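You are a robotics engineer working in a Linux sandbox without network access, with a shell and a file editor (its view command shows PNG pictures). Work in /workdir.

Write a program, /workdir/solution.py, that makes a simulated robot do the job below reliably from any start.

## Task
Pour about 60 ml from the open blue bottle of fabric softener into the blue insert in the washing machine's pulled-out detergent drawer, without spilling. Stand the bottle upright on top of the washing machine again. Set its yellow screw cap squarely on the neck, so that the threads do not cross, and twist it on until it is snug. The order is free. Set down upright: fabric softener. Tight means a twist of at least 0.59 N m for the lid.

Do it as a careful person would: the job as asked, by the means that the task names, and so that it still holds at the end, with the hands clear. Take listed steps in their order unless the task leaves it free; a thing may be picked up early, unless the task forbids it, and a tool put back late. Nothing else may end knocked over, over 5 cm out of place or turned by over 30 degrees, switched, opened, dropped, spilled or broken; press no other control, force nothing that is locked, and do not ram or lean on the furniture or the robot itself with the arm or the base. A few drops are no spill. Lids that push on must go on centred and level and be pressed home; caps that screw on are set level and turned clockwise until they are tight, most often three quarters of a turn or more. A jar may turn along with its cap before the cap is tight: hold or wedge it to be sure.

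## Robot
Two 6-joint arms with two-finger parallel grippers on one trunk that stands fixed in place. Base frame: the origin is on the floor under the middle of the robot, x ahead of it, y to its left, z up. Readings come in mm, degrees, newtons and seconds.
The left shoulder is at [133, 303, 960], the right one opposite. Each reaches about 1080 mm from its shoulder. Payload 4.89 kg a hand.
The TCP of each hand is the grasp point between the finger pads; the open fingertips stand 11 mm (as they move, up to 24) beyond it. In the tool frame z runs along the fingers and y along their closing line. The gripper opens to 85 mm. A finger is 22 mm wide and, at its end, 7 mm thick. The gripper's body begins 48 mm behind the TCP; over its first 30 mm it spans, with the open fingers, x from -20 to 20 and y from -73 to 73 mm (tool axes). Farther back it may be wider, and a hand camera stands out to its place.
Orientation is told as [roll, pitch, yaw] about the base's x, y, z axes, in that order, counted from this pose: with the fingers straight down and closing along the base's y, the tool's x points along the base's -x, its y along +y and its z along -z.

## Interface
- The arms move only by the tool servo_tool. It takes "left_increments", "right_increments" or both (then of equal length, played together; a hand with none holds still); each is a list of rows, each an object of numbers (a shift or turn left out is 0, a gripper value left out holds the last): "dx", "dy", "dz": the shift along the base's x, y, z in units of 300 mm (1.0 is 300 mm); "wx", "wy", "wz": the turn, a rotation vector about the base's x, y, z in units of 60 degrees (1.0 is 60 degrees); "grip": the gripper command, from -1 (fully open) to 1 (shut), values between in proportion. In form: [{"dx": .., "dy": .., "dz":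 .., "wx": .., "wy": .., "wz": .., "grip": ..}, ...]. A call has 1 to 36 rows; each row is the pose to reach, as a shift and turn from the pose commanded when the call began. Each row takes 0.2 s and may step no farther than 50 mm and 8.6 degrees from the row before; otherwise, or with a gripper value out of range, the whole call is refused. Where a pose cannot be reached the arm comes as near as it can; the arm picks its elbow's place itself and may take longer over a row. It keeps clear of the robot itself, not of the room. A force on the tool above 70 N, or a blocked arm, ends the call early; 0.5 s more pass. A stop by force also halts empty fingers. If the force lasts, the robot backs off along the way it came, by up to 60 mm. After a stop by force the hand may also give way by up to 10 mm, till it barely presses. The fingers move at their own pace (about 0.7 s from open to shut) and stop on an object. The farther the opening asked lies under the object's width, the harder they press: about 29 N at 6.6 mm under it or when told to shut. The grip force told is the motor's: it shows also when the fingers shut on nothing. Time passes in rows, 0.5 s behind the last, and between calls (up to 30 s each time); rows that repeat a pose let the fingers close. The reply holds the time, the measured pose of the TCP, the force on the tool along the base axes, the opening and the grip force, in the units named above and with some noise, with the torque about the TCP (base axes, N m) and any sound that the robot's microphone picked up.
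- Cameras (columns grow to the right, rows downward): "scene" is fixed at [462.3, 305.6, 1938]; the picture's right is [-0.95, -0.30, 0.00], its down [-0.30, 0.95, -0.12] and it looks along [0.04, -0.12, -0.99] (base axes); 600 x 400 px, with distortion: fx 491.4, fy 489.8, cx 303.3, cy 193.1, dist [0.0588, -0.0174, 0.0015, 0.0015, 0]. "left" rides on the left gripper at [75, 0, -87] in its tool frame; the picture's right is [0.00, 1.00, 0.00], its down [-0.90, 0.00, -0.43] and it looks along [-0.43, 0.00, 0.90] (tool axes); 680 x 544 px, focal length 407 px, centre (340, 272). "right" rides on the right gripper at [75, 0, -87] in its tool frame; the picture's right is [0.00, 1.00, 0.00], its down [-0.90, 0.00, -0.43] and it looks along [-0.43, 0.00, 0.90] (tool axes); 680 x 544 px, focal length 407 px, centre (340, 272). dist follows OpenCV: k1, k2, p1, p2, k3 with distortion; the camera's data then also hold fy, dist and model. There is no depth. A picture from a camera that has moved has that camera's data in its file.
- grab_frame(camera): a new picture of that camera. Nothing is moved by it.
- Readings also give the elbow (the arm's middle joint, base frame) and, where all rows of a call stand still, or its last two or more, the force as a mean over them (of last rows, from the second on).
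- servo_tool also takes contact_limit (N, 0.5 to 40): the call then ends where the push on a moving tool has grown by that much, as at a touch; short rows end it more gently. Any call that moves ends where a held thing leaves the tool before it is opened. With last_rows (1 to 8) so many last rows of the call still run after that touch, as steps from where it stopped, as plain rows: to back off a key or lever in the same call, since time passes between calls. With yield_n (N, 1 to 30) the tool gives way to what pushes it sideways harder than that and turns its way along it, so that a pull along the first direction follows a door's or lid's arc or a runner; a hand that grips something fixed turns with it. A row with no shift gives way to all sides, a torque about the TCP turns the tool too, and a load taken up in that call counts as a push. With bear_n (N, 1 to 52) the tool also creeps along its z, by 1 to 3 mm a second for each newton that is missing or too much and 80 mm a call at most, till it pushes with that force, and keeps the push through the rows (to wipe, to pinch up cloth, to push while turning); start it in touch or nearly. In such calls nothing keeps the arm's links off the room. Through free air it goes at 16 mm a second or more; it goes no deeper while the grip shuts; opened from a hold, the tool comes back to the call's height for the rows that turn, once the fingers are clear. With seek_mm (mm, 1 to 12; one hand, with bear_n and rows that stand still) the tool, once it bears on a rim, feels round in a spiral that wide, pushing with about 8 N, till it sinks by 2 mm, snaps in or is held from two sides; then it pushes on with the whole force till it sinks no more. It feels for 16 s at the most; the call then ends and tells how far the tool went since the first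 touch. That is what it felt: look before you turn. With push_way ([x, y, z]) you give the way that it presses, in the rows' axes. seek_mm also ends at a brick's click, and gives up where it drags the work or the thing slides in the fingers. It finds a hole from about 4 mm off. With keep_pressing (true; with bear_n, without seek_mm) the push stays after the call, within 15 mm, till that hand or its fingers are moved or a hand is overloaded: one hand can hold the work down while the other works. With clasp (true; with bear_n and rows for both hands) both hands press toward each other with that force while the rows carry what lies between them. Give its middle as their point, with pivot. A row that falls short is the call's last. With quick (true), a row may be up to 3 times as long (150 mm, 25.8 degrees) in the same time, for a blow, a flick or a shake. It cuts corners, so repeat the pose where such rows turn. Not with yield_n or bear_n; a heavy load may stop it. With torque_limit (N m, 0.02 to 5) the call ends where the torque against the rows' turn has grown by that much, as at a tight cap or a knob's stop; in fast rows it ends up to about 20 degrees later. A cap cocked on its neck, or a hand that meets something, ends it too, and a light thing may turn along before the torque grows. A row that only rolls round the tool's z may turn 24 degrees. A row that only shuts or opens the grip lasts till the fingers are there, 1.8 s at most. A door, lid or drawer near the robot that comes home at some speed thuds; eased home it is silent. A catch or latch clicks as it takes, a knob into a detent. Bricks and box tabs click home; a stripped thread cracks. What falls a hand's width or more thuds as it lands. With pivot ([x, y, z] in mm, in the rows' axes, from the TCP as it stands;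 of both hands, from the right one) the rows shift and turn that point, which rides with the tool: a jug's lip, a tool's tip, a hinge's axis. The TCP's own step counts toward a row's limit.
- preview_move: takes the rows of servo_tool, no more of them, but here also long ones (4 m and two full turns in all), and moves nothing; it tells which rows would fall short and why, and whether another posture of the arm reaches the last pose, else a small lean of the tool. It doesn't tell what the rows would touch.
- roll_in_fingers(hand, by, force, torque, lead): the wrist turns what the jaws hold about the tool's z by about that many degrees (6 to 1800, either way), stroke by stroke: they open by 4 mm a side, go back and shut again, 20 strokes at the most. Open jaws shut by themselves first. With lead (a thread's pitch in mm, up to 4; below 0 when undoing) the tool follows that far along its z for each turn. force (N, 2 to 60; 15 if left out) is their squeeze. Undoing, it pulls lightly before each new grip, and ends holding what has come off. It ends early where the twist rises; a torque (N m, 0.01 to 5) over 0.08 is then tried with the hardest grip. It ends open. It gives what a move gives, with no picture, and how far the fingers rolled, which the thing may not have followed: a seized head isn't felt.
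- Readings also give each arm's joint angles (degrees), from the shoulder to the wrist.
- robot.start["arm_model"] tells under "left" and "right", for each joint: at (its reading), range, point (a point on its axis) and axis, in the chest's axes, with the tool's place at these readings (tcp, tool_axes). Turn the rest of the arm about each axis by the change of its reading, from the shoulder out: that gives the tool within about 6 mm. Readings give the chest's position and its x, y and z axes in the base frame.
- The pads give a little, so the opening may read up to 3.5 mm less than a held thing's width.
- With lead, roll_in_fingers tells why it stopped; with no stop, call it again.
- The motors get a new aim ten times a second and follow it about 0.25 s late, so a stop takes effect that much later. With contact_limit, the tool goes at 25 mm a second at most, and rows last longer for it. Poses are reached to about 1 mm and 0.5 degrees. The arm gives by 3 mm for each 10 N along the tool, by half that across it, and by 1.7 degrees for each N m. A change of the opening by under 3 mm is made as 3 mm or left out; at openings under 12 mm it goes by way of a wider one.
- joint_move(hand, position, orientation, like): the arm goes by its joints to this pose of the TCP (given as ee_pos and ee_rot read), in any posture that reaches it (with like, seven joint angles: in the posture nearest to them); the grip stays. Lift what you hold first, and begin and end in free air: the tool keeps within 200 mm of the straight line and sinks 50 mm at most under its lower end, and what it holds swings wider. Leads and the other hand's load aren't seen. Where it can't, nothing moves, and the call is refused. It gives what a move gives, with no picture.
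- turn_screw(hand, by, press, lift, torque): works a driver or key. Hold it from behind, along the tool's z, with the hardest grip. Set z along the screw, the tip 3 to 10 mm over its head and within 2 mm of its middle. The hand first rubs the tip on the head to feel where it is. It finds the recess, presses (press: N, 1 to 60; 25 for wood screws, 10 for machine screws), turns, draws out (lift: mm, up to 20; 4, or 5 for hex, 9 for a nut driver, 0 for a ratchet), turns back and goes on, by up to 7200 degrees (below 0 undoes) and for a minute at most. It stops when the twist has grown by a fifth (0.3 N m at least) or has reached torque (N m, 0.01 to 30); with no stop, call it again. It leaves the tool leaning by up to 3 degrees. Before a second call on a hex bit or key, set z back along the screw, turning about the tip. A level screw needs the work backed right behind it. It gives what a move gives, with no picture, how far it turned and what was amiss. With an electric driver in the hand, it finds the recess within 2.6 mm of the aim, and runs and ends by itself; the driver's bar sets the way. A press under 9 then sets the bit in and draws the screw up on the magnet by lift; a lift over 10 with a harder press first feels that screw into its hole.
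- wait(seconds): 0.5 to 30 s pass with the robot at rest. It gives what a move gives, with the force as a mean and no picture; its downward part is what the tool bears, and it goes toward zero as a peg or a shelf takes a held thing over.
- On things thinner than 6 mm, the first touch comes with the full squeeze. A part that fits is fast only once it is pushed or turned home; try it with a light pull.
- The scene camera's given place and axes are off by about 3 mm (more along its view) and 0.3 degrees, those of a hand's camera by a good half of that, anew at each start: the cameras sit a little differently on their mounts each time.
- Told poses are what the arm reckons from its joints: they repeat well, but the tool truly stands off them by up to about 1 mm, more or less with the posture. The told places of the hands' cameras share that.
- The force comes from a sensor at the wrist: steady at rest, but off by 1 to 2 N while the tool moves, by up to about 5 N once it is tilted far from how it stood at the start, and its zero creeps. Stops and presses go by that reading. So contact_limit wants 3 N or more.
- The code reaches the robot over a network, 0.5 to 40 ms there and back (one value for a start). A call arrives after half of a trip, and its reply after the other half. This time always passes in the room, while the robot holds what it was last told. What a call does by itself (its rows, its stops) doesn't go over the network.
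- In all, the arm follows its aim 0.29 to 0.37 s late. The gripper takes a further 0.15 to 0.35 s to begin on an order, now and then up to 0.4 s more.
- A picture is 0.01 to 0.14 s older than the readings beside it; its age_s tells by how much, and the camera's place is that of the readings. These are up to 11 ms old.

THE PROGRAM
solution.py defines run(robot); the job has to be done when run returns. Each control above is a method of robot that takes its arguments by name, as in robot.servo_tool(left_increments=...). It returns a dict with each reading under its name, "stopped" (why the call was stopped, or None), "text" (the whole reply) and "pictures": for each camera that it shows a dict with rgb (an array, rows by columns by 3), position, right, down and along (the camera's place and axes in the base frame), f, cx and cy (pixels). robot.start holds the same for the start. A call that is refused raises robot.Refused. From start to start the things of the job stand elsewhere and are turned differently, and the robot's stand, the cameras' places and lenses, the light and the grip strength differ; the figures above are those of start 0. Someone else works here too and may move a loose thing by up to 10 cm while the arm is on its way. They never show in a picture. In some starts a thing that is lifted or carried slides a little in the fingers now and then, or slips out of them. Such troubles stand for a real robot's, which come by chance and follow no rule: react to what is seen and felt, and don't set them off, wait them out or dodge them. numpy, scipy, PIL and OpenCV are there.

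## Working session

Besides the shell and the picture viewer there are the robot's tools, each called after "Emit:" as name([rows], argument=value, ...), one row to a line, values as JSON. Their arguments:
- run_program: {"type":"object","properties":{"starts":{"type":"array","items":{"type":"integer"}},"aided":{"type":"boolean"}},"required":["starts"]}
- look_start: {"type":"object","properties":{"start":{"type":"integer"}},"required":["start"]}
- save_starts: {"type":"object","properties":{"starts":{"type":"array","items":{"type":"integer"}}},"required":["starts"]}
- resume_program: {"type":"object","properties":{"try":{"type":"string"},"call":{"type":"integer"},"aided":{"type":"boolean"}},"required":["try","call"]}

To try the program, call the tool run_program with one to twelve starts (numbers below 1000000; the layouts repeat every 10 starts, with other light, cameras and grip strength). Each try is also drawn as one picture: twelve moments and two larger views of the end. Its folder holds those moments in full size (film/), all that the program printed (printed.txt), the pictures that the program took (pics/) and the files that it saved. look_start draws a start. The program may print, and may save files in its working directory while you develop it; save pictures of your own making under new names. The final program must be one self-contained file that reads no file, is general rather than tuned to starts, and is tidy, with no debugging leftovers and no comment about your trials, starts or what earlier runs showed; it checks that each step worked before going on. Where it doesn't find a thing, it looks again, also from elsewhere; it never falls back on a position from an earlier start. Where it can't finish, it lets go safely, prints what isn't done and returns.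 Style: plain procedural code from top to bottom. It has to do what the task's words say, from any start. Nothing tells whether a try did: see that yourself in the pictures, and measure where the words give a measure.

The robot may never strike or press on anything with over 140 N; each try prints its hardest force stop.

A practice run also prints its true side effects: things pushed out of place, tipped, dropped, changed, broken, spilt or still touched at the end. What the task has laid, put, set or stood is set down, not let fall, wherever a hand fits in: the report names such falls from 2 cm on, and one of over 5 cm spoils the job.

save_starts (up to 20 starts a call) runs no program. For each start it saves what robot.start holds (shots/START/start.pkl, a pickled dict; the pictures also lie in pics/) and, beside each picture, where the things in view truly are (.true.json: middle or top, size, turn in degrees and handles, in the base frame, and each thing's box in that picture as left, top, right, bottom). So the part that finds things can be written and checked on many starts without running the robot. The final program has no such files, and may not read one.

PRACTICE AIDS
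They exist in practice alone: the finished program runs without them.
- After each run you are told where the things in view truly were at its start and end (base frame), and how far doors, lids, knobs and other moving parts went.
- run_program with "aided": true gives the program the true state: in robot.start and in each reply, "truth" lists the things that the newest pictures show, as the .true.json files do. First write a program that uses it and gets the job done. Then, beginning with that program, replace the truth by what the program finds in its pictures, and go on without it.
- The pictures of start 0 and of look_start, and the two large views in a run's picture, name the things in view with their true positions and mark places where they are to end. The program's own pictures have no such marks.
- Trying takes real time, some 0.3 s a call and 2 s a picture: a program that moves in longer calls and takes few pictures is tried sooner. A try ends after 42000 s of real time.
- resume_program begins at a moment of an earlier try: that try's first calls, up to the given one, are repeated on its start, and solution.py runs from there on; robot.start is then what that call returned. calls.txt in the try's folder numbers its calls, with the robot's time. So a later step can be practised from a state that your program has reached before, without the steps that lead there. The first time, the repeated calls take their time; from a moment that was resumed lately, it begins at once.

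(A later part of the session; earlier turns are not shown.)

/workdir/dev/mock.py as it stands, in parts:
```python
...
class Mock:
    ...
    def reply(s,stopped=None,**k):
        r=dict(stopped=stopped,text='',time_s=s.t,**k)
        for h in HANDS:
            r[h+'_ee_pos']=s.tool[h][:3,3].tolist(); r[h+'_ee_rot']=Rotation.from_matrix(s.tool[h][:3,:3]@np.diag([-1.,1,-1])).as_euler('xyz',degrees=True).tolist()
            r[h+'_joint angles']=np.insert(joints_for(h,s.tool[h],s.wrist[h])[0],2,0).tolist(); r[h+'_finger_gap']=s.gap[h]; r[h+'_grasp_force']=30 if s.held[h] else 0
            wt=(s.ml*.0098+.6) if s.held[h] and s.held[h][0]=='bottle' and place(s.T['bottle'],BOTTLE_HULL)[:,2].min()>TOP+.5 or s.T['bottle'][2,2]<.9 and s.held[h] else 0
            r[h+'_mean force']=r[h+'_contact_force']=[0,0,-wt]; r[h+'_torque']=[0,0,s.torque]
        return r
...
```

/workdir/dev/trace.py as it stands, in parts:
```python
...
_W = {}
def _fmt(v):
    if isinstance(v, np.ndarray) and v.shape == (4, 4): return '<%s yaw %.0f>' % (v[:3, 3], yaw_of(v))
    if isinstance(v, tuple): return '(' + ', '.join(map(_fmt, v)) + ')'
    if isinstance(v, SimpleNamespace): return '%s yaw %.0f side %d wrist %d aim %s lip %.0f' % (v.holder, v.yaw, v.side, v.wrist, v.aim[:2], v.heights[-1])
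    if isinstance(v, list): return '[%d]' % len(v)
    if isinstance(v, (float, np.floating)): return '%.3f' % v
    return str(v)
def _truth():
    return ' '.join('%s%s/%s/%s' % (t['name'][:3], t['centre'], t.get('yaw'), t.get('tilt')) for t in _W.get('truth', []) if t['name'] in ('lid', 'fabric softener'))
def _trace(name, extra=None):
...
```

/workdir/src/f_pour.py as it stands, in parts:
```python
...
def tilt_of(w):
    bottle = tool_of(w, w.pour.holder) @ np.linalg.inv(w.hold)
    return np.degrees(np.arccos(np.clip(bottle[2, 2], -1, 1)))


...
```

```bash
cd /workdir && cat src/e_steps.py src/f_pour.py
```

```text
# ---------------------------------------------------------------- finding the things

def find_machine(w):
    """Find the insert and from it the machine, looking again with the hands elsewhere while that fails."""
    pictures = w.robot.start['pictures']
    for x, y, yaw in ((330, 200, 0), (300, 330, 30), (430, 170, -25), (None, None, None)):
        inserts = [sighting for picture in pictures.values() for sighting in sightings(w, picture, 'insert')]
        for _, insert in sorted(inserts, key=lambda sighting: -sighting[0]):
            score, machine = machine_from(pictures['scene'], insert)
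            if score > .62:
                w.machine, w.things['insert'] = machine, insert
                return list(pictures.values())
        if x is None:
            raise Trouble('cannot find the drawer with the insert')
        for hand in sorted(HANDS, key=lambda hand: tool_of(w, hand)[1, 3] * mirror(hand)[1], reverse=True):
            side = -mirror(hand)[1]
            go_straight(w, hand, from_above([x, side * y, 1280], side * yaw), step=40., contact_limit=15)
        pictures = dict(zip(('scene', *HANDS), look(w, 'scene', *HANDS)))


def hover(w, hands, spot, things):
    """Bring the first of the hands that can get there to APPROACH short of a grip at the spot from above."""
    for hand, both_stay in [(hand, both_stay) for hand in hands for both_stay in (True, False)]:
        avoid = body_of(w, other(hand)) if both_stay or is_holding(w, other(hand)) else None
        for grip in grips_from_above(w, hand, spot, things, avoid, LEANS):
            goal = backed(grip, APPROACH)
            if wrist_of(w, hand) != 1 or way_between(w, hand, 1, tool_of(w, hand), goal, without(w)):
                travel(w, hand, goal, without(w))
                return hand, grip
    return None, None


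def find(w, name, hands):
    """Look for a thing on the top, with a hand's camera from one place after another while it does not show."""
    pictures = look(w, 'scene', *hands)
    for x, y in ((150, 150), (400, 150), (400, 330), (150, 330), (280, 0), (None, None)):
        seen = best_sighting(w, pictures, name, .55)
        if seen is not None:
            w.things[name] = seen
            return True
        if x is None:
            return False
        hand, _ = hover(w, hands, place(w.machine, [[x, y, TOP + RIM + 20]])[0], without(w))
        pictures = look(w, 'scene', hand) if hand else []


def survey(w):
    """Find the machine and what stands on it. The soap is only an obstacle, so a rough place will do for it."""
    pictures = find_machine(w) if w.machine is None else look(w, 'scene', *HANDS)
    for name in ('bottle', 'cap', 'soap'):
        for least in (.55, .4):
            seen = best_sighting(w, pictures, name, least)
            if seen is not None:
                w.things[name] = seen
            if seen is not None or least > .5 and find(w, name, HANDS):
                break
        else:
            if name != 'soap':
                raise Trouble(f'cannot find the {name} standing on the machine')


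def has_stayed(w, hand, name, limit):
    """Look at a thing from close by, note where it is, and tell whether that is still where it was."""
    seen = best_sighting(w, look(w, hand), name, .55)
    if seen is None:
        return False
    stayed, w.things[name] = distance(seen, w.things[name]) < limit, seen
    return stayed


def close_in(w, hands, name, height):
    """Bring a hand over a thing and see exactly where it stands. Returns the hand and its pose for a grip."""
    for _ in range(5):
        before = w.things[name]
        hand, grip = hover(w, hands, before[:3, 3] + height * UP, without(w, name))
        if hand is None:
            raise Trouble(f'cannot reach the {name}')
        if has_stayed(w, hand, name, 25):
            return hand, pose(w.things[name][:3, 3] + height * UP, grip[:3, :3])
        if w.things[name] is before and not find(w, name, [hand]):
            break
    raise Trouble(f'cannot find the {name} standing on the machine')


# ---------------------------------------------------------------- handling from above

def grip_from_above(w, hand, name, grip, width):
    """Go down to a thing and grip it. Returns False, with the hand drawn back, if it is not there any more."""
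    go_straight(w, hand, backed(grip, 55))
    before = w.things[name]
    if has_stayed(w, hand, name, 8):
        go_straight(w, hand, pose(w.things[name][:3, 3] - before[:3, 3]) @ grip, contact_limit=12)
        if abs(set_grip(w, hand, SHUT) - width) < 3.5:
            w.grip, w.lifted[hand] = np.linalg.inv(w.things[name]) @ tool_of(w, hand), name
            return True
        set_grip(w, hand, OPEN)
    go_straight(w, hand, backed(grip, APPROACH))
    return False


def move_over_top(w, hand, name, grip, targets, hull, width):
    """Move a thing, gripped from above and barely lifted, to the first of the targets that the hand can serve."""
    inside = np.linalg.inv(w.things[name]) @ grip
    load, things = load_of(hull, inside, 3), without(w, name)
    for target in targets:
        path = route(raised(grip, HOP), raised(target @ inside, HOP), step=25.)
        joints = joints_for(hand, [*path, *route(path[-1], backed(path[-1], APPROACH))], 1)
        if np.abs(np.diff(joints, axis=0)).max() < 40 and clearance(w, hand, joints, things, load).min() >= 0:
            break
    else:
        raise Trouble(f'found no better place for the {name}')
    make_way(w, other(hand), swept(hand, joints, load))
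    if grip_from_above(w, hand, name, grip, width):
        start, end = tool_of(w, hand), target @ w.grip
        follow(w, hand, route(start, raised(start, HOP), raised(end, HOP), step=25.))
        touch_down(w, hand, end[2, 3])
        w.things[name] = target
        withdraw(w, hand)


# ---------------------------------------------------------------- the bottle

def either_way(bottle):
    """The two poses that the oval bottle shows alike."""
    return np.array([bottle, bottle @ standing(0, 0, 180, 0)])


def take_bottle(w):
    """Grip the standing bottle from the side, after moving it by its neck if the holder cannot get at it as it is."""
    pour = w.pour
    holder, capper = pour.holder, other(pour.holder)
    for _ in range(7):
        hand, grip = close_in(w, (capper, holder), 'bottle', NECK_GRIP)
        bottles = either_way(w.things['bottle'])
        bottles = [b for b, room in zip(bottles, station_room(w, pour, bottles)) if room > -12 and leads_to_pour(w, pour, b)]
        if not bottles:
            here = w.things['bottle']
            targets = (target for station in stations(w, pour, here[:3, 3])
                       for target in sorted(either_way(station), key=lambda b: -b[:3, 0] @ here[:3, 0]))
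            move_over_top(w, hand, 'bottle', grip, targets, BOTTLE_HULL, 42.5)
            continue
        travel(w, holder, backed(bottles[0] @ SIDE_GRIP, APPROACH), without(w), pour.wrist)
        if distance(tool_of(w, capper), backed(grip, APPROACH)) > 40:
            close_in(w, [capper], 'bottle', NECK_GRIP)
        for back in (75, 0):
            has_stayed(w, capper, 'bottle', 8) or find(w, 'bottle', [capper])
            bottle = max(either_way(w.things['bottle']), key=lambda b: b[:3, 0] @ bottles[0][:3, 0])
            if distance(bottle, bottles[0]) > 10 or np.linalg.norm(difference(bottle, bottles[0])[1]) > 10:
                break
            go_straight(w, holder, backed(bottle @ SIDE_GRIP, back), step=15.)
        else:
            if grip_bottle(w):
                return
        withdraw(w, holder)
    raise Trouble('cannot get a grip on the bottle')


def grip_bottle(w):
    """Shut the holder's fingers on the standing bottle and tell whether they have it across its flat sides."""
    holder = w.pour.holder
    w.tare = load_on(w)
    gap = set_grip(w, holder, SHUT)
    tool = tool_of(w, holder)
    w.things['bottle'] = standing(*place(tool, [[0, 0, -SIDE_GRIP[0, 3]]])[0, :2], yaw_of(tool[:, 2:]))
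    w.hold = np.linalg.inv(w.things['bottle']) @ tool
    return 55 < gap < 69


def carry_bottle(w, goal):
    holder = w.pour.holder
    tool, w.lifted[holder] = tool_of(w, holder), 'bottle'
    lowest = (tool @ np.linalg.inv(w.hold))[2, 3]
    if lowest < TOP + CARRY - 5:
        go_straight(w, holder, raised(tool, TOP + CARRY - lowest), step=10.)
    travel(w, holder, goal @ w.hold, without(w, 'bottle'), w.pour.wrist, load_of(BOTTLE_HULL, w.hold, 10), step=22.)


def stand_bottle(w):
    """Bring the bottle in the holder's grip upright, set it down on a station and let it settle there."""
    holder = w.pour.holder
    if tilt_of(w) > 10:
        tilt_to(w, 0)
    station = next(stations(w, w.pour, w.things['bottle'][:3, 3]), None)
    if station is None:
        raise Trouble('found no free place for the bottle')
    carry_bottle(w, raised(station, CARRY))
    touch_down(w, holder, (station @ w.hold)[2, 3])
    w.things['bottle'] = station
    set_grip(w, holder, OPEN)


def steady_bottle(w):
    """Grip the bottle again where it was set down."""
    go_straight(w, w.pour.holder, w.things['bottle'] @ SIDE_GRIP, step=10.)
    if not grip_bottle(w):
        raise Trouble('the bottle is not where it was set down')


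# ---------------------------------------------------------------- pouring

ML = 0.0098             # the weight of a millilitre
SENSOR = 0.138          # m from the wrist's force sensor to the TCP
SHORTFALL = 8.          # ml that may be missing from the dose
TILT_STEP = 0.5         # the smallest step that the wrist follows surely
BURST = 18.             # ml that such a step lets out of the level bottle,
STREAM = 10.            # at about so many ml/s
TAIL = 5.               # ml that still drip while the bottle is tilted back


def load_on(w):
    """What the level holder bears, in ml. It is told by the torque at the wrist, which drifts less than the force."""
    holder = w.pour.holder
    along = tool_of(w, holder)[:3, 2]
    torque = w.reply[holder + '_torque'] + np.cross(SENSOR * along, w.reply[holder + '_contact_force'])
    return torque @ np.cross(UP, along) / (SENSOR - SIDE_GRIP[0, 3] / 1000) / ML


def weigh(w, count):
    """The holder's mean load over a number of small moves, each of which leaves the sensor with another error."""
    loads = []
    for _ in range(count):
        tool = tool_of(w, w.pour.holder)
        follow(w, w.pour.holder, [raised(tool, 5), tool, tool, tool])
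        loads.append(load_on(w))
    return np.mean(loads)


def tilt_of(w):
    bottle = tool_of(w, w.pour.holder) @ np.linalg.inv(w.hold)
    return np.degrees(np.arccos(np.clip(bottle[2, 2], -1, 1)))


def tilt_to(w, tilt, pace=4.):
    """Tilt the bottle by at most pace degrees a row, with its lip kept over the aim."""
    now = tilt_of(w)
    tilts = now + (tilt - now) * eased(abs(tilt - now) / pace)
    follow(w, w.pour.holder, [pouring_pose(w.pour, t) @ w.hold for t in tilts])


def roll_through(w, tilts):
    """Change the bottle's tilt by these amounts, one a row, with the wrist's roll alone."""
    tool = tool_of(w, w.pour.holder)
    follow(w, w.pour.holder, [tool @ pose([0, 0, 0], turn(UP, -w.pour.side * tilt)) for tilt in tilts])


def go_watch(w):
    """Take the capper to where its camera sees the insert, or at least out of the way of the pour."""
    capper = other(w.pour.holder)
    for watch in watch_poses(w, w.pour):
        if way_between(w, capper, 1, tool_of(w, capper), watch, without(w), avoid=body_of(w, w.pour.holder)):
            return travel(w, capper, watch, without(w))
    make_way(w, capper, pour_sweep(w.pour))


def aim_at_insert(w):
    """Aim for where the insert shows now."""
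    for camera in (other(w.pour.holder), 'scene'):
        seen = best_sighting(w, look(w, camera), 'insert')
        if seen is not None:
            w.things['insert'] = seen
            if np.linalg.norm(pouring_aim(w) - w.pour.aim) > 20:
                raise Trouble('the insert is not where it was')
            w.pour.aim = pouring_aim(w)
            return
    raise Trouble('cannot see the insert')


def check_hold(w):
    """See how the bottle sits in the fingers now, in case it has slid."""
    def slid(numbers):
        return pose(SIDE_GRIP[:3, 3] + [numbers[0], 0, numbers[1]], turn([0, 1, 0], numbers[2])) @ pose(-SIDE_GRIP[:3, 3])

    tool = tool_of(w, w.pour.holder)
    for camera in (other(w.pour.holder), 'scene'):
        bottle = held_thing_in(*look(w, camera), 'bottle', tool @ np.linalg.inv(w.hold), slid)
        if bottle is not None:
            w.hold = np.linalg.inv(bottle) @ tool
            return
    raise Trouble('cannot see the bottle in the hand')


def has_slid(w):
    """The bottle is tapered, so the fingers' gap changes when it slides."""
    return abs(w.reply[w.pour.holder + '_finger_gap'] - w.gap) > 1


def follow_stream(w, full):
    """Keep still and count what leaves, until the stream has broken off or has to be cut. Returns its rate.

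    At rest the force follows the stream closely, but misses its beginning, which has to be guessed.
    The fall of the load below full tells the whole amount, but coarsely. The two are blended.
    """
    before, readings, rate = w.poured, [], 0.
    while len(readings) < 5 or rate > 3 and len(readings) < 20:
        roll_through(w, [0])
        readings.append((w.reply['time_s'], w.reply[w.pour.holder + '_mean force'][2] / ML, full - load_on(w)))
        times, forces, lost = np.array(readings).T
        rates = np.diff(forces) / np.diff(times)
        flowed = forces[-1] - forces[0] + rates[0] if len(rates) and rates.max() > 3 else 0.
        if has_slid(w):
            w.poured = before + max(flowed, 0)
            return 0.
        w.poured = (before + flowed + np.mean(lost - forces) + forces[-1]) / 2
        rate = rates[-1] if len(rates) else 0.
        if rate > STREAM and DOSE - TAIL - w.poured < 1.3 * rate:
            return rate
    return 0.


def trickle(w, full):
    """Let the liquid out step by step, the last of it by time, and tilt back. Returns the tilt that was reached."""
    rate = follow_stream(w, full)
    for _ in range(14):
        if rate or has_slid(w) or DOSE - TAIL - w.poured < BURST:
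            break
        roll_through(w, [TILT_STEP])
        rate = follow_stream(w, full)
    seconds = 0. if has_slid(w) else np.clip((DOSE - TAIL - w.poured) / max(rate, STREAM), 0, 2)
    rows = [0] * int(max(seconds - .3, 0) / .2) if rate else [TILT_STEP] * round(seconds / .2)
    reached = tilt_of(w) + max(rows, default=0)
    w.poured += seconds * max(rate, STREAM) + TAIL
    roll_through(w, rows + [-2, -4, -6])
    return reached


def pour_into_insert(w):
    """Pour what is missing from the dose, weigh how much that was, and top up while it is too little."""
    carry_bottle(w, pouring_pose(w.pour, 0))
    w.things['bottle'] = pouring_pose(w.pour, 0)
    go_watch(w)
    tilt = min(88.5 - (weigh(w, 3) - w.tare - 430) / 55, 92)      # a fuller bottle runs over sooner
    safe = tilt - 20
    for _ in range(6):
        tilt_to(w, safe)
        w.gap = w.reply[w.pour.holder + '_finger_gap']
        aim_at_insert(w)
        check_hold(w)
        tilt_to(w, safe)
        full = weigh(w, 12) + w.poured
        if has_slid(w):
            continue
        tilt_to(w, tilt, 2.5)
        tilt = trickle(w, full)
        tilt_to(w, safe)
        weighed = full - weigh(w, 12)
        if has_slid(w):
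            tilt -= 1
        else:
            w.poured = weighed
        if w.poured > DOSE - SHORTFALL:
            return
    raise Trouble('too little comes out of the bottle')
```

```bash
cd /workdir && cat src/g_cap.py src/h_run.py; echo ------; cat dev/trace.py; echo ------; cat dev/mock.py
```

```text
# ---------------------------------------------------------------- the cap

def cap_in_hand(w, picture):
    """See where the cap sits in the capper's fingers and return its pose."""
    capper = other(w.pour.holder)
    tool = tool_of(w, capper)
    cap = held_thing_in(picture, 'cap', tool @ np.linalg.inv(w.grip), pose)
    if cap is None or not is_holding(w, capper):
        raise Trouble('the cap is not in the hand')
    w.grip = np.linalg.inv(cap) @ tool
    return cap


def take_cap(w):
    """Grip the cap from straight above, after fetching it nearer if the capper can only reach it leaning."""
    capper = other(w.pour.holder)
    for _ in range(5):
        _, grip = close_in(w, [capper], 'cap', CAP_GRIP)
        if grip[2, 2] > -.99:
            cap, things = w.things['cap'], without(w, 'cap')
            spots = sorted((w.machine @ standing(x, y) for x in range(70, 511, 40) for y in range(90, 411, 40)),
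                           key=lambda spot: distance(spot, cap))
            free = (spot for spot in spots if list(grips_from_above(
                w, capper, spot[:3, 3] + CAP_GRIP * UP, things, body_of(w, w.pour.holder), least=10)))
            targets = (pose(spot[:3, 3], turn(UP, yaw) @ cap[:3, :3]) for spot in free for yaw in (0, 40, -40))
            move_over_top(w, capper, 'cap', grip, targets, CAP_HULL, 49.5)
        elif grip_from_above(w, capper, 'cap', grip, 49.5):
            go_straight(w, capper, backed(grip, APPROACH))
            return cap_in_hand(w, *look(w, capper))
    raise Trouble('cannot get a grip on the cap')


def bring_cap(w):
    """Carry the held cap to just above and beside the neck, so that the hand's camera sees both. Returns the pose."""
    capper, holder, things = other(w.pour.holder), body_of(w, w.pour.holder), without(w, 'cap')
    load, rim = load_of(CAP_HULL, w.grip, 10), w.things['bottle'][:3, 3] + RIM * UP
    for grip in grips_from_above(w, capper, rim, without(w, 'bottle', 'cap'), holder):
        beside = grip @ pose([-35, 0, -w.grip[2, 3] - 35])
        if (room_at(w, capper, 1, beside, things, load, holder)[1][0] > -10
                and way_between(w, capper, 1, tool_of(w, capper), beside, things, load, holder)):
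            travel(w, capper, beside, things, load=load, step=30.)
            return beside
    raise Trouble('found no way to bring the cap over the neck')


def seat_cap(w, beside, seek):
    """Lower the held cap over the neck, level and centred, and tell whether it has sunk down to the thread."""
    capper = other(w.pour.holder)
    picture, = look(w, capper)
    cap, bottle = cap_in_hand(w, picture), best_sighting(w, [picture], 'bottle')
    mouths = [mouth_in(picture, guess) for guess in (w.things['bottle'], bottle) if guess is not None]
    mouth = next((mouth for mouth in mouths if mouth is not None), None)
    if mouth is None and bottle is None:
        raise Trouble('cannot see the bottle under the cap')
    rim = bottle[:3, 3] + RIM * UP if mouth is None else mouth + (RIM - MOUTH) * UP
    over = pose(rim + 6 * UP - cap[:3, 3]) @ pose(tool_of(w, capper)[:3, 3], beside[:3, :3])
    follow(w, capper, route(tool_of(w, capper), raised(over, 15), over, step=10.))
    go_straight(w, capper, over)
    for options in ({}, {'seek_mm': seek}):
        servo(w, capper, [{}] * 3, bear_n=8, **options)
        if cap_in_hand(w, *look(w, capper))[2, 3] < rim[2] - CAP_SEAT + 9:
            w.capped = True
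            del w.lifted[capper]
            return True
    return False


def tighten_cap(w):
    """Screw the seated cap down. Tell whether it ran freely at first, as on a true thread, and bears a twist now."""
    capper, rolled = other(w.pour.holder), 0.
    slip = CAP_GRIP - w.grip[2, 3]
    if abs(slip) > 6:
        set_grip(w, capper, OPEN)
        go_straight(w, capper, raised(tool_of(w, capper), slip), step=10.)
        w.grip = raised(w.grip, slip)
    for _ in range(2):
        w.reply = w.robot.roll_in_fingers(hand=capper, by=540, force=25, torque=TWIST, lead=3)
        rolled += w.reply['fingers rolled']
        if w.reply['stopped']:
            break
    if abs(set_grip(w, capper, SHUT) - 49) > 4:
        w.capped = False
        raise Trouble('the cap has come off the neck')
    if rolled < 150:
        return False
    slack = w.reply[capper + '_torque'][2]
    for _ in range(20):
        servo(w, capper, [{'wz': -.5 / 60}] * 3)
        if w.reply[capper + '_torque'][2] - slack > TWIST - .1:
            return True
    return False


def close_bottle(w):
    """Fit the cap on the bottle that the holder steadies. If it does not take, lift it off and fit it again."""
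    capper = other(w.pour.holder)
    take_cap(w)
    beside = bring_cap(w)
    for seek in (4, 6, 8, 10):
        if seat_cap(w, beside, seek):
            if tighten_cap(w):
                return
            w.reply = w.robot.roll_in_fingers(hand=capper, by=-720, force=25, lead=-3)
            set_grip(w, capper, SHUT)
        tool = tool_of(w, capper)
        go_straight(w, capper, raised(tool, beside[2, 3] - tool[2, 3]), step=10., contact_limit=10)
        w.capped, w.lifted[capper] = False, 'cap'
        go_straight(w, capper, beside)
    raise Trouble('the cap does not take the thread')


# ---------------------------------------------------------------- the job

def put_back(w, hand):
    """Set down what a hand has lifted: the holder's bottle on a station, any other thing where it came from."""
    name = w.lifted[hand]
    if abs(tool_of(w, hand)[2, 2]) < .5:
        return stand_bottle(w)
    home = w.things[name] @ w.grip
    load = load_of(CAP_HULL if name == 'cap' else BOTTLE_HULL, w.grip, 3)
    travel(w, hand, raised(home, HOP), without(w, name), load=load, step=25.)
    touch_down(w, hand, home[2, 3])


def let_go(w):
    """Set down what is held and take the hands clear, the upper one first. What cannot be set down stays held."""
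    for hand in sorted(HANDS, key=lambda hand: tool_of(w, hand)[2, 2]):
        try:
            if hand in w.lifted and is_holding(w, hand):
                put_back(w, hand)
            w.lifted.pop(hand, None)
            at_a_thing = any(np.linalg.norm((tool_of(w, hand) - w.things[name])[:2, 3]) < 90
                             for name in ('bottle', 'cap') if name in w.things)
            if at_a_thing and tool_of(w, hand)[2, 3] < TOP + RIM + 60:
                withdraw(w, hand)
            else:
                set_grip(w, hand, OPEN)
        except (Trouble, w.robot.Refused) as trouble:
            print(f'The {hand} hand could not let go: {trouble}.')


def stands_closed(w):
    """Whether the bottle stands where it was left, with the cap on its neck."""
    expected = raised(w.things['bottle'], RIM - CAP_SEAT)
    for camera in (other(w.pour.holder), 'scene'):
        cap = held_thing_in(*look(w, camera), 'cap', expected, lambda n: standing(*n, 0))
        if cap is not None and distance(cap, expected) < 20:
            return True
    return False


def run(robot):
    w = SimpleNamespace(robot=robot, reply=robot.start, machine=None, things={}, lifted={}, poured=0., capped=False)
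    tight = False
    for _ in range(5):
        try:
            survey(w)
            w.pour = choose_pour(w)
            take_bottle(w)
            if w.poured <= DOSE - SHORTFALL:
                pour_into_insert(w)
                stand_bottle(w)
                steady_bottle(w)
            close_bottle(w)
            tight = True
        except (Trouble, robot.Refused) as trouble:
            print(f'A step failed: {trouble}.')
        let_go(w)
        if w.capped or w.lifted:
            break
    if w.poured <= DOSE - SHORTFALL:
        print(f'Not done: only about {max(w.poured, 0):.0f} of {DOSE:.0f} ml are in the insert.')
    if w.lifted:
        print(f'Not done: the {" and the ".join(w.lifted.values())} could not be set down.')
    if not tight:
        print('Not done: the cap is not screwed on tight.')
    elif not stands_closed(w):
        print('Not done: the closed bottle does not show standing where it was left.')
    else:
        print(f'Done: about {w.poured:.0f} ml poured, and the bottle stands closed on the machine.')
------


# ======== development tracing (not part of the final program)
import functools, time as _time
np.set_printoptions(precision=1, suppress=True, linewidth=220)
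_W = {}
def _fmt(v):
    if isinstance(v, np.ndarray) and v.shape == (4, 4): return '<%s yaw %.0f>' % (v[:3, 3], yaw_of(v))
    if isinstance(v, tuple): return '(' + ', '.join(map(_fmt, v)) + ')'
    if isinstance(v, SimpleNamespace): return '%s yaw %.0f side %d wrist %d aim %s lip %.0f' % (v.holder, v.yaw, v.side, v.wrist, v.aim[:2], v.heights[-1])
    if isinstance(v, list): return '[%d]' % len(v)
    if isinstance(v, (float, np.floating)): return '%.3f' % v
    return str(v)
def _truth():
    return ' '.join('%s%s/%s/%s' % (t['name'][:3], t['centre'], t.get('yaw'), t.get('tilt')) for t in _W.get('truth', []) if t['name'] in ('lid', 'fabric softener'))
def _trace(name, extra=None):
    f = globals()[name]
    @functools.wraps(f)
    def g(*a, **k):
        if a and isinstance(a[0], SimpleNamespace) and hasattr(a[0], 'reply'): _W['w'] = a[0]
        w = _W['w']
        try:
            r = f(*a, **k)
        except Exception as e:
            print('%6.1f %s FAILED %r' % (w.reply['time_s'], name, e)); raise
        print('%6.1f %s %s -> %s %s' % (w.reply['time_s'], name, [x for x in a if isinstance(x, str)] or '', _fmt(r), extra(w, a) if extra else ''))
        return r
    globals()[name] = g
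_look = look
def look(w, *cameras):
    out = []
    for c in cameras:
        r = w.robot.grab_frame(camera=c); _W['truth'] = r.get('truth', []); out.append(r['pictures'][c])
    return out
_servo = servo
def servo(w, hand, rows, **o):
    r = _servo(w, hand, rows, **o)
    if r or 'bear_n' in o or 'sound' in w.reply['text'] or 'heard' in w.reply['text']:
        print('%6.1f   servo %s %s p %s F %s gap %s | %s' % (w.reply['time_s'], hand, o, w.reply[hand + '_ee_pos'], w.reply.get(hand + '_mean force', w.reply[hand + '_contact_force']), w.reply[hand + '_finger_gap'], ' / '.join(l[:110] for l in w.reply['text'].split('\n') if not l.startswith(('left_', 'right_', 'time', 'chest')) and 'joints allow' not in l)))
    return r
_fit = fit_outline
def fit_outline(*a):
    r = _fit(*a); _W['share'] = r[1]; return r
_trace('survey', lambda w, a: {k: _fmt(v) for k, v in w.things.items()})
_trace('has_stayed', lambda w, a: _fmt(w.things[a[2]]) + ' share %.2f ' % _W.get('share', 0) + _truth())
_trace('check_hold', lambda w, a: 'share %.2f lip error %s' % (_W['share'], place(SIDE_GRIP @ np.linalg.inv(w.hold), [[0, 0, RIM]])[0] - [0, 0, RIM]) + _truth())
_trace('aim_at_insert', lambda w, a: _fmt(w.things['insert']) + ' share %.2f' % _W['share'])
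_trace('cap_in_hand', lambda w, a: 'share %.2f ' % _W['share'] + _truth())
_trace('find_rim', lambda w, a: _truth())
_trace('set_grip', lambda w, a: w.reply[a[1] + '_grasp_force'] if a[2] > 0 else '')
_trace('tighten_cap', lambda w, a: (w.reply['left_torque'], w.reply['right_torque'], w.reply[other(w.pour.holder) + '_ee_pos']))
for _n in ('choose_pour', 'find', 'flip_wrist', 'move_over_top', 'take_bottle', 'weigh', 'stand_bottle', 'take_cap', 'seat_cap'): _trace(_n)
------
import sys,glob,time,json,pickle,traceback; sys.path.insert(0,'dev')
import numpy as np
G={}
exec(''.join(open(f).read() for f in sorted(glob.glob('src/[a-h]_*.py'))),G); globals().update({k:v for k,v in G.items() if not k.startswith('__')})
from t2 import things
np.set_printoptions(precision=0,suppress=True,linewidth=200)
class Mock:
    class Refused(Exception): pass
    def __init__(s,machine,T,tools,rng,shove=None):
        s.M=machine; s.T=T; s.tool=tools; s.wrist=dict(left=1,right=1); s.gap=dict(left=85.,right=85.); s.held=dict(left=None,right=None); s.t=0; s.rng=rng
        s.worst=(1e9,''); s.log=[]; s.torque=0; s.shove=shove; s.ml=400.; s.poured=0; s.looks=0; s.start=s.reply(); s.start['pictures']={c:c for c in ('scene','left','right')}
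    def reply(s,stopped=None,**k):
        r=dict(stopped=stopped,text='',time_s=s.t,**k)
        for h in HANDS:
            r[h+'_ee_pos']=s.tool[h][:3,3].tolist(); r[h+'_ee_rot']=Rotation.from_matrix(s.tool[h][:3,:3]@np.diag([-1.,1,-1])).as_euler('xyz',degrees=True).tolist()
            r[h+'_joint angles']=np.insert(joints_for(h,s.tool[h],s.wrist[h])[0],2,0).tolist(); r[h+'_finger_gap']=s.gap[h]; r[h+'_grasp_force']=30 if s.held[h] else 0
            wt=(s.ml*.0098+.6) if s.held[h] and s.held[h][0]=='bottle' and place(s.T['bottle'],BOTTLE_HULL)[:,2].min()>TOP+.5 or s.T['bottle'][2,2]<.9 and s.held[h] else 0
            r[h+'_mean force']=r[h+'_contact_force']=[0,0,-wt]; r[h+'_torque']=[0,0,s.torque]
        return r
    def check(s,h,q,tag):
        w=SimpleNamespace(machine=s.M); c,r=arm_spheres(h,q)
        near={n:f for n,f in s.T.items() if n in BULK and not(s.held[h] and s.held[h][0]==n) and np.linalg.norm((f[:3,3]-c[0,-1]/2-c[0,-2]/2)[:2])>(75 if n=='bottle' else 45) and f[2,2]>.99 and abs(f[2,3]-TOP)<30}
        load=load_of(BOTTLE_HULL if s.held[h][0]=='bottle' else CAP_HULL,s.held[h][1],0) if s.held[h] else ()
        o=other(h); g=min(room_round(w,h,q,near,load)[0],sphere_gap((c,r),arm_spheres(o,joints_for(o,s.tool[o],s.wrist[o])))[0])
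        if g<s.worst[0]: s.worst=(round(float(g),1),h,tag,s.tool[h][:3,3].round(),round(s.t))
    def put(s,h,T):
        s.tool[h]=T
        if s.held[h]: s.T[s.held[h][0]]=T@np.linalg.inv(s.held[h][1])
        if s.shove and not any(s.held.values()) or s.shove and s.shove=='cap' and not s.held[h]:
            f=s.T[s.shove]
            if np.linalg.norm((T[:3,3]-f[:3,3])[:2])<s.rng.uniform(30,200):
                for _ in range(50):
                    n=pose(np.r_[s.rng.uniform(-70,70,2),0])@f@standing(0,0,s.rng.uniform(-40,40),0); u,v=(np.linalg.inv(s.M)@n)[:2,3]
                    if 60<u<520 and 60<v<420 and all(distance(n,o)>120 for k,o in s.T.items() if k!=s.shove): s.T[s.shove]=n; break
                s.shove=None
    def flow(s,dt):
        tilt=np.degrees(np.arccos(np.clip(s.T['bottle'][2,2],-1,1))); over=s.ml-(330-(tilt-90)*50) if tilt>60 else 0
        d=max(0,over)*(1-np.exp(-dt*.3)); s.ml-=d; s.poured+=d; s.t+=dt
    def servo_tool(s,left_increments=None,right_increments=None,contact_limit=None,bear_n=None,seek_mm=None,pivot=None,**k):
        h='left' if left_increments else 'right'; rows=left_increments or right_increments; assert 1<=len(rows)<=36
        T0=s.tool[h]; prev=T0; s.flow(.5)
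        for i,r in enumerate(rows):
            R=turn(np.array([r.get(k,0) for k in('wx','wy','wz')]),60); pv=np.zeros(3) if pivot is None else np.array(pivot)
            T=pose(T0[:3,3]+pv-R@pv+300*np.array([r.get(k,0) for k in('dx','dy','dz')]),R@T0[:3,:3]); a,b=difference(prev,T); prev=T; s.flow(.2)
            if np.linalg.norm(a)>50 or np.linalg.norm(b)>8.6: raise s.Refused('row too long %s %s'%(a,b))
            q=joints_for(h,T,s.wrist[h])
            if np.isnan(q).any(): s.log.append('unreachable'); return s.reply()
            if s.held[h] and contact_limit and (T@np.linalg.inv(s.held[h][1]))[2,3]<TOP:
                s.put(h,raised(T,TOP-(T@np.linalg.inv(s.held[h][1]))[2,3])); return s.reply('touch')
            s.put(h,T); s.check(h,q,'servo')
            if s.held[h] and s.held[h][0]=='cap' and getattr(s,'tight',0) and i==0: s.torque+=.2
            if 'grip' in r:
                s.t+=1.5
                if r['grip']<0:
                    if s.held[h] and s.T[s.held[h][0]][2,3]<TOP+10: s.T[s.held[h][0]][2,3]=TOP
                    s.held[h]=None; s.gap[h]=85.
                elif not s.held[h]:
                    s.gap[h]=0
                    for n,z,g in(('cap',28,49.5),('bottle',254,42.5),('bottle',110,61.5)):
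                        if np.linalg.norm(s.T[n][:3,3]+z*UP-T[:3,3])<16: s.held[h]=(n,np.linalg.inv(s.T[n])@T); s.gap[h]=g; break
        if bear_n and s.held[h]: s.put(h,raised(s.tool[h],TOP+RIM-CAP_SEAT-s.T['cap'][2,3])); return s.reply('seated' if seek_mm else None)
        return s.reply()
    def joint_move(s,hand,position,orientation,like):
        q0=joints_for(hand,s.tool[hand],s.wrist[hand])[0]; s.wrist[hand]=np.sign(like[5]); s.t+=4; s.log.append('flip '+hand)
        s.put(hand,pose(position,Rotation.from_euler('xyz',orientation,degrees=True).as_matrix()@np.diag([-1.,1,-1])))
        for q in np.linspace(q0,np.delete(like,2),20): s.check(hand,q[None],'joint')
        return s.reply()
    def wait(s,seconds): s.flow(seconds+.5); return s.reply()
    def grab_frame(s,camera): s.looks+=1; return dict(pictures={camera:camera})
    def roll_in_fingers(s,hand,**k): s.t+=45; s.tight=1; s.held[hand]=None; s.gap[hand]=74; return s.reply('the twist at the wrist rose to the torque asked for',**{'fingers rolled':270})
def play(label,M,T,tools,seed=0,shove=None,verbose=False):
    rng=np.random.default_rng(seed); m=Mock(M,T,tools,rng,shove); W={}
    def sight(w,p,name):
        W['w']=w
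        if name=='cap' and m.T['cap'][2,3]>TOP+20: return []
        return [(.9,pose(np.r_[rng.normal(0,4 if p=='scene' else .7,2),0])@m.T[name])]
    G['sightings']=sight; G['machine_from']=lambda p,i:(.9,M@standing(*rng.normal([0,6],4),0,0))
    G['mouth_in']=lambda p,b: m.T['bottle'][:3,3]+MOUTH*UP; G['held_thing_in']=lambda p,n,e,f: max(either_way(m.T[n]),key=lambda b:b[:3,0]@e[:3,0]) if n=='bottle' else pose(m.T[n][:3,3],e[:3,:3])
    for n in ('move_over_top','make_way'):
        if n+'_0' not in G: G[n+'_0']=G[n]
    def mot(w,h,name,*a): m.log.append('shift '+name+' '+h); return G['move_over_top_0'](w,h,name,*a)
    G['move_over_top']=mot
    G['print']=(lambda *a:m.log.append(' '.join(map(str,a)))) 
    t0=time.time()
    try: G['run'](m); err=''
    except Exception as e: err='EXC '+repr(e)+' @ '+' > '.join(f.name for f in traceback.extract_tb(e.__traceback__)[1:])
    p=getattr(W['w'],'pour',None); b=np.linalg.inv(M)@m.T['bottle']
    print(label,'t %.0f cpu %.0f looks %d'%(m.t,time.time()-t0,m.looks),(p.holder,round(p.yaw),p.side,p.wrist,round(p.heights[-1])) if p else None,'station',b[:2,3],round(yaw_of(b)),'ml %.0f'%m.poured,'worst',m.worst,[l for l in m.log if l!='{}' and not l.startswith('{')],err,flush=True)
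def real(s):
    st=pickle.load(open(f'shots/{s}/start.pkl','rb')); TT=things(s); P=st['pictures']; w=SimpleNamespace(machine=None,things={},reply=st)
    tt=TT['washing machine top']; w.machine=standing(*tt['top'][:2],tt['yaw']+90,0)@pose([-293,-238,0])
    for name in ('insert','bottle','cap','soap'): w.things[name]=max([v for c in P for v in sightings(w,P[c],name)],key=lambda v:v[0])[1]
    return w.machine,w.things,{h:tool_of(w,h) for h in HANDS}
STANDS=[(-247,-72,0),(-297,-72,0),(-347,-72,0),(-397,-72,0),(-447,-72,0),(-347,-172,0),(-250,-270,45),(-197,-222,45),(-150,-290,45),(100,-420,90),(200,-470,90),(300,-420,90)]
def fake(k):
    rng=np.random.default_rng(k); st=STANDS[k%len(STANDS)]; M=np.linalg.inv(standing(*st,0))
    while True:
        T=dict(insert=M@standing(107,rng.uniform(-80,-33),0,741),bottle=M@standing(rng.uniform(100,330),rng.uniform(55,360),rng.uniform(0,180)),cap=M@standing(453,148),soap=M@standing(rng.uniform(320,530),rng.uniform(230,410)))
        if distance(T['bottle'],T['soap'])>130 and distance(T['cap'],T['soap'])>85 and distance(T['cap'],T['bottle'])>130: break
    return st,M,T,dict(left=from_above([380,rng.uniform(250,420) if st[2]==0 else 200,1280],0),right=from_above([385,-40 if st[2]==0 else -160,1230],0))
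if __name__=='__main__':
    mode=sys.argv[1]; ks=range(int(sys.argv[2]),int(sys.argv[3]))
    for k in ks:
        if mode=='real': play(k,*real(k%20),seed=k,shove=[None,None,'bottle','cap'][k//10%4])
        else: st,*a=fake(k); play((k,st),*a,seed=k,shove=[None,'bottle','cap'][k//12%3])
```

```bash
cd /workdir && cat dev/simdose.py && time python dev/simdose.py | tail -30
```

```text
import sys,glob,numpy as np
G={}
exec(''.join(open(f).read() for f in sorted(glob.glob('src/[a-f]_*.py'))),G)
from types import SimpleNamespace as NS
def trial(seed,verbose=False):
    r=np.random.default_rng(seed); S=NS(th=-20,cmd=0,p=0.,q=0.,on=False,t=0.,bf=0.,bt=r.normal(0,4.5),awake=0,tongue=0,hs=r.uniform(8,30),q0=r.uniform(4,7),k=r.uniform(.12,.25),stick=r.uniform(.1,.55),passes=0,on0=88.5+r.uniform(.5,4),slope=r.uniform(35,55))
    w=NS(pour=NS(holder='right'),reply={'time_s':0,'right_finger_gap':61},poured=0.,things={},tare=-430)
    def adv(dt):
        ps=[]
        for _ in range(round(dt/.05)):
            h=(S.th-S.on0)*S.slope-S.p
            if S.awake>0:
                S.awake-=.05
                S.tongue=np.clip(S.tongue+(.05 if h>-20 else -.2),0,1)
                if not S.on and S.tongue>.9 and h>S.hs: S.on=True; S.awake=max(S.awake,r.uniform(1.3,2))
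                if h<-20: S.on=False
                S.q+=((max(S.q0+S.k*h,0) if S.on else 0)-S.q)*.05/(.25 if S.on else .45); S.p+=S.q*.05
                if S.q>10.5: S.awake=max(S.awake,.2)
            else:
                if S.on: S.on=False; S.hs=r.uniform(0,15)
            S.t+=.05; ps.append(S.p)
        return np.mean(ps)
    def reply(m): w.reply={'time_s':S.t,'right_finger_gap':61,'right_mean force':[0,0,(m+S.bf+r.normal(0,1.2))*.0098]}; S.L=-(S.p+S.bt+r.normal(0,3.8))
    def roll(w,ts):
        c0=S.cmd; adv(.4)
        for t in ts:
            S.cmd=c0+t
            if abs(S.cmd-S.th)>S.stick: S.th=S.cmd-r.uniform(0,.25)*np.sign(S.cmd-S.th)*S.stick/.4; S.awake=max(S.awake,1); S.bf=.6*S.bf+r.normal(0,26); S.bt=.4*S.bt+r.normal(0,4.3)
            m=adv(.2)
        adv(.3); reply(m)
        if verbose: print('%.1f th %.2f p %.0f q %.0f est %.0f'%(S.t,S.th,S.p,S.q,w.poured),ts)
    def tilt_to(w,t,pace=4): S.cmd=t; S.th=t+r.normal(0,.15); S.awake=2; S.passes+=pace<4; S.bt=r.normal(0,4.7); reply(adv(1.))
    tb=r.normal(0,2)
    G.update(roll_through=roll,load_on=lambda w:S.L+tb,tilt_to=tilt_to,tilt_of=lambda w:S.th,weigh=lambda w,n:-S.p+r.normal(0,5/n**.5))
    for n in ('carry_bottle','pouring_pose','go_watch','aim_at_insert','check_hold'): G[n]=lambda *a:None
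    try: G['pour_into_insert'](w)
    except G['Trouble']: pass
    return S.p,S.passes,S.t
if __name__=='__main__':
    x=np.array([trial(s) for s in range(1000)]); print('mean %.1f sd %.1f'%(x[:,0].mean(),x[:,0].std()),np.percentile(x[:,0],[0,1,5,25,50,75,95,99,100]).round(),np.bincount(x[:,1].astype(int)),'t %.0f'%x[:,2].mean())
    if len(sys.argv)>1: trial(int(x[:,0].argmax()),True)
mean 62.3 sd 5.4 [48. 52. 54. 58. 62. 66. 71. 76. 82.] [  0 844 149   7] t 54
real	0m3.384s
user	0m3.419s
sys	0m0.084s
```

```bash
cd /workdir && cat dev/xlib.py dev/x5.py dev/showlog.py; cat runs/016_start2/printed.txt | head -80
```

```text
import json, time, pickle
LOG = []
def setup(robot, start):
    st = pickle.load(open('/workdir/shots/%d/start.pkl' % start, 'rb'))
    w = SimpleNamespace(robot=SimpleNamespace(start=st), reply=st, machine=None, things={}, capped=False)
    survey(w); w.pour = choose_pour(w); w.robot, w.reply = robot, robot.start; w.hold = SIDE_GRIP
    return w
def wt(w):
    h = w.pour.holder; z = tool_of(w, h)[:3, 2]
    return float((w.reply[h + '_torque'] + np.cross(.138 * z, w.reply[h + '_contact_force'])) @ np.cross(UP, z) / .148)
def log(w, tag):
    h = w.pour.holder
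    r = w.reply; e = dict(tag=tag, t=r['time_s'], F=r.get(h + '_mean force'), f=r[h + '_contact_force'], T=r[h + '_torque'], p=r[h + '_ee_pos'], rot=r[h + '_ee_rot'], q=r[h + '_joint angles'], tilt=tilt_of(w), real=time.time(), W=wt(w), text=[l for l in r['text'].split('\n') if not l.startswith(('left_', 'right_', 'time', 'chest'))])
    LOG.append(e); json.dump(LOG, open('log.json', 'w')); return e
def still(w, tag):
    servo(w, w.pour.holder, [{}]); return log(w, tag)
def roll(w, ds):
    z = tool_of(w, w.pour.holder)[:3, 2] * -w.pour.side
    servo(w, w.pour.holder, [dict(zip(('wx', 'wy', 'wz'), (z * d / 60).tolist())) for d in ds]); return log(w, 'roll')
def bobs(w, n, tag):
    out = []
    for k in range(n):
        servo(w, w.pour.holder, [{'dz': 5 / 300}, {}, {}, {}]); out.append(log(w, tag)['W'])
    print(tag, 'W %.3f +- %.3f' % (np.mean(out), np.std(out) / np.sqrt(n)), 'F %.3f' % np.mean([e['F'][2] for e in LOG[-n:]]))
    return np.mean(out)

def run(robot):
    w = setup(robot, 2); h = w.pour.holder; c = other(h)
    aim_at_insert(w); tilt_to(w, 70)
    bobs(w, 16, 'before')
    tilt_to(w, 89.7, 2.5)
    still(w, 'a'); still(w, 'b'); look(w, c)
    for step in [.3] * 9 + [.2] * 5:
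        roll(w, [step]); look(w, c); a = still(w, 'a'); look(w, c)
        for k in range(8):
            b = still(w, 'b'); look(w, c)
            if b['F'][2] - a['F'][2] < .025: break
            a = b
    roll(w, [-2, -4, -6]); look(w, c)
    for k in range(2): still(w, 'back'); look(w, c)
    tilt_to(w, 70)
    bobs(w, 16, 'after')
    look(w, c, 'scene')
import json,sys,numpy as np
L=json.load(open(sys.argv[1]+'/log.json')); p=None
W0=np.mean([e['W'] for e in L if e['tag']=='before'])
for e in L:
    if e['tag'] not in ('before','after','after2','after3'):
        d='%5.1f'%((e['F'][2]-p['F'][2])/.0098) if e['F'] and p['F'] and e['tag']!='roll' else '     '
        print('%-6s t %.1f tilt %.2f q6 %.1f dF %s lost %5.1f real %.0f'%(e['tag'],e['t'],e['tilt'],e['q'][-1],d,(W0-e['W'])/.0098,e['real']-(p or e)['real']))
    p=e
before W 4.483 +- 0.016 F -1.393
after W 3.240 +- 0.015 F -0.315
```

```bash
cd /workdir && python - <<'EOF'
import re
s=open('dev/mock.py').read()
s=s.replace("""r[h+'_mean force']=r[h+'_contact_force']=[0,0,-wt]; r[h+'_torque']=[0,0,s.torque]""","""r[h+'_mean force']=r[h+'_contact_force']=[0,0,-wt]; r[h+'_torque']=np.cross(.01*s.tool[h][:3,2],[0,0,-wt])+[0,0,s.torque]""")
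s=s.replace("s.ml=400.;","s.ml=rng.uniform(330,480);")
s=s.replace("over=s.ml-(330-(tilt-90)*50) if tilt>60 else 0\n        d=max(0,over)*(1-np.exp(-dt*.3))","over=s.ml-(450-(tilt-90)*45) if tilt>60 else 0\n        d=max(0,over)*(1-np.exp(-dt*.6))")
open('dev/mock.py','w').write(s)
t=open('dev/trace.py').read()
t=t.replace("_trace('find_rim', lambda w, a: _truth())\n","")
t=t.replace("for _n in ('choose_pour', 'find', 'flip_wrist', 'move_over_top', 'take_bottle', 'weigh', 'stand_bottle', 'take_cap', 'seat_cap'): _trace(_n)",
"""_trace('follow_stream', lambda w, a: 'tilt %.2f poured %.1f' % (tilt_of(w), w.poured))
_trace('trickle', lambda w, a: 'poured %.1f' % w.poured)
_trace('weigh', lambda w, a: 'tilt %.1f tare %.0f gap %.1f' % (tilt_of(w), w.tare, w.reply[w.pour.holder + '_finger_gap']))
_trace('seat_cap', lambda w, a: 'mouth ' + _fmt(_W.get('mouth')))
_mouth = mouth_in
def mouth_in(*a):
    r = _mouth(*a); _W['mouth'] = r if r is not None else _W.get('mouth'); return r
for _n in ('choose_pour', 'find', 'flip_wrist', 'move_over_top', 'take_bottle', 'stand_bottle', 'take_cap', 'put_back'): _trace(_n)""")
open('dev/trace.py','w').write(t)
EOF
(python dev/mock.py real 0 10 > /tmp/m1.txt 2>&1 &) ; python dev/mock.py real 20 30 > /tmp/m2.txt 2>&1; sleep 20; cat /tmp/m1.txt /tmp/m2.txt
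```

```text
0 t 205 cpu 4 looks 13 ('right', 60, 1, -1, 868) station [134. 123.] 60 ml 54 worst (-4.0, 'left', 'servo', array([ 256.,  100., 1112.]), 124) ['shift bottle left', 'flip right', 'Done: about 54 ml poured, and the bottle stands closed on the machine.'] 
1 t 185 cpu 5 looks 11 ('right', 45, 1, -1, 868) station [132. 127.] 45 ml 59 worst (0.0, 'right', 'servo', array([471., 193., 960.]), 99) ['flip right', 'Done: about 59 ml poured, and the bottle stands closed on the machine.'] 
2 t 209 cpu 9 looks 13 ('right', 30, 1, -1, 868) station [133. 127.] 30 ml 60 worst (-7.4, 'right', 'servo', array([ 528., -131.,  877.]), 71) ['flip right', 'shift cap left', 'Done: about 60 ml poured, and the bottle stands closed on the machine.'] 
3 t 223 cpu 5 looks 14 ('right', 30, 1, -1, 868) station [129. 123.] -150 ml 59 worst (-2.6, 'left', 'servo', array([552., 321., 996.]), 145) ['shift bottle left', 'flip right', 'Done: about 59 ml poured, and the bottle stands closed on the machine.'] 
4 t 202 cpu 4 looks 13 ('right', 30, 1, -1, 868) station [131. 120.] -150 ml 85 worst (-2.5, 'right', 'joint', array([ 411.,  197., 1250.]), 30) ['shift bottle left', 'flip right', 'Done: about 85 ml poured, and the bottle stands closed on the machine.'] 
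5 t 198 cpu 5 looks 13 ('right', 45, 1, -1, 868) station [127. 129.] 45 ml 69 worst (-0.0, 'right', 'servo', array([467., 193., 960.]), 112) ['shift bottle left', 'flip right', 'Done: about 69 ml poured, and the bottle stands closed on the machine.'] 
6 t 203 cpu 4 looks 13 ('right', 30, 1, -1, 868) station [136. 127.] 30 ml 60 worst (-10.8, 'right', 'servo', array([ 572., -127.,  876.]), 73) ['shift bottle left', 'flip right', 'Done: about 60 ml poured, and the bottle stands closed on the machine.'] 
7 t 207 cpu 5 looks 13 ('left', 270, 1, -1, 868) station [255. 124.] 165 ml 53 worst (-0.0, 'left', 'servo', array([560., -66., 960.]), 203) ['shift bottle right', 'flip left', 'Done: about 53 ml poured, and the bottle stands closed on the machine.'] 
8 t 209 cpu 4 looks 13 ('right', 150, -1, 1, 884) station [ 94. 130.] 150 ml 56 worst (-1.7, 'right', 'servo', array([ 331., -118.,  890.]), 74) ['shift bottle left', 'Done: about 56 ml poured, and the bottle stands closed on the machine.'] 
9 t 201 cpu 5 looks 13 ('right', 45, 1, -1, 868) station [131. 124.] -135 ml 76 worst (-9.1, 'left', 'servo', array([ 441.,  423., 1276.]), 1) ['shift bottle left', 'flip right', 'Done: about 76 ml poured, and the bottle stands closed on the machine.'] 
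20 t 242 cpu 4 looks 14 ('right', 60, 1, -1, 868) station [166. 122.] -120 ml 58 worst (-1.4, 'left', 'servo', array([ 261.,  101., 1112.]), 161) ['shift bottle left', 'flip right', 'Done: about 58 ml poured, and the bottle stands closed on the machine.'] 
21 t 182 cpu 5 looks 12 ('right', 45, 1, -1, 868) station [126. 125.] 45 ml 66 worst (-0.0, 'right', 'servo', array([466., 191., 960.]), 96) ['flip right', 'Done: about 66 ml poured, and the bottle stands closed on the machine.'] 
22 t 186 cpu 5 looks 11 ('right', 30, 1, -1, 868) station [135. 125.] 30 ml 58 worst (-6.8, 'right', 'servo', array([ 526., -132.,  876.]), 54) ['flip right', 'Done: about 58 ml poured, and the bottle stands closed on the machine.'] 
23 t 201 cpu 4 looks 14 ('right', 45, 1, -1, 868) station [132. 129.] -135 ml 58 worst (-3.5, 'right', 'servo', array([ 628., -127.,  876.]), 75) ['shift bottle left', 'flip right', 'Done: about 58 ml poured, and the bottle stands closed on the machine.'] 
24 t 211 cpu 5 looks 14 ('right', 45, 1, -1, 868) station [125. 130.] -135 ml 55 worst (-5.5, 'right', 'servo', array([ 610., -124.,  877.]), 79) ['shift bottle left', 'flip right', 'Done: about 55 ml poured, and the bottle stands closed on the machine.'] 
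25 t 219 cpu 5 looks 14 ('right', 45, 1, -1, 868) station [128. 135.] 45 ml 60 worst (-0.0, 'right', 'servo', array([469., 199., 960.]), 134) ['shift bottle left', 'flip right', 'Done: about 60 ml poured, and the bottle stands closed on the machine.'] 
26 t 203 cpu 5 looks 15 ('right', 30, 1, -1, 876) station [ 89. 131.] 30 ml 57 worst (-5.2, 'right', 'servo', array([ 572., -127.,  882.]), 83) ['shift bottle left', 'flip right', 'Done: about 57 ml poured, and the bottle stands closed on the machine.'] 
27 t 208 cpu 5 looks 14 ('left', 270, 1, -1, 868) station [254. 124.] 165 ml 58 worst (-0.0, 'left', 'servo', array([559., -66., 960.]), 204) ['shift bottle right', 'flip left', 'Done: about 58 ml poured, and the bottle stands closed on the machine.'] 
28 t 207 cpu 4 looks 14 ('right', 150, -1, 1, 884) station [ 85. 128.] 150 ml 74 worst (-0.7, 'right', 'servo', array([ 331., -118.,  891.]), 84) ['shift bottle left', 'Done: about 74 ml poured, and the bottle stands closed on the machine.'] 
29 t 219 cpu 5 looks 14 ('right', 45, 1, -1, 868) station [130. 128.] -135 ml 57 worst (-9.5, 'left', 'servo', array([ 441.,  423., 1276.]), 1) ['shift bottle left', 'flip right', 'Done: about 57 ml poured, and the bottle stands closed on the machine.'] 
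```

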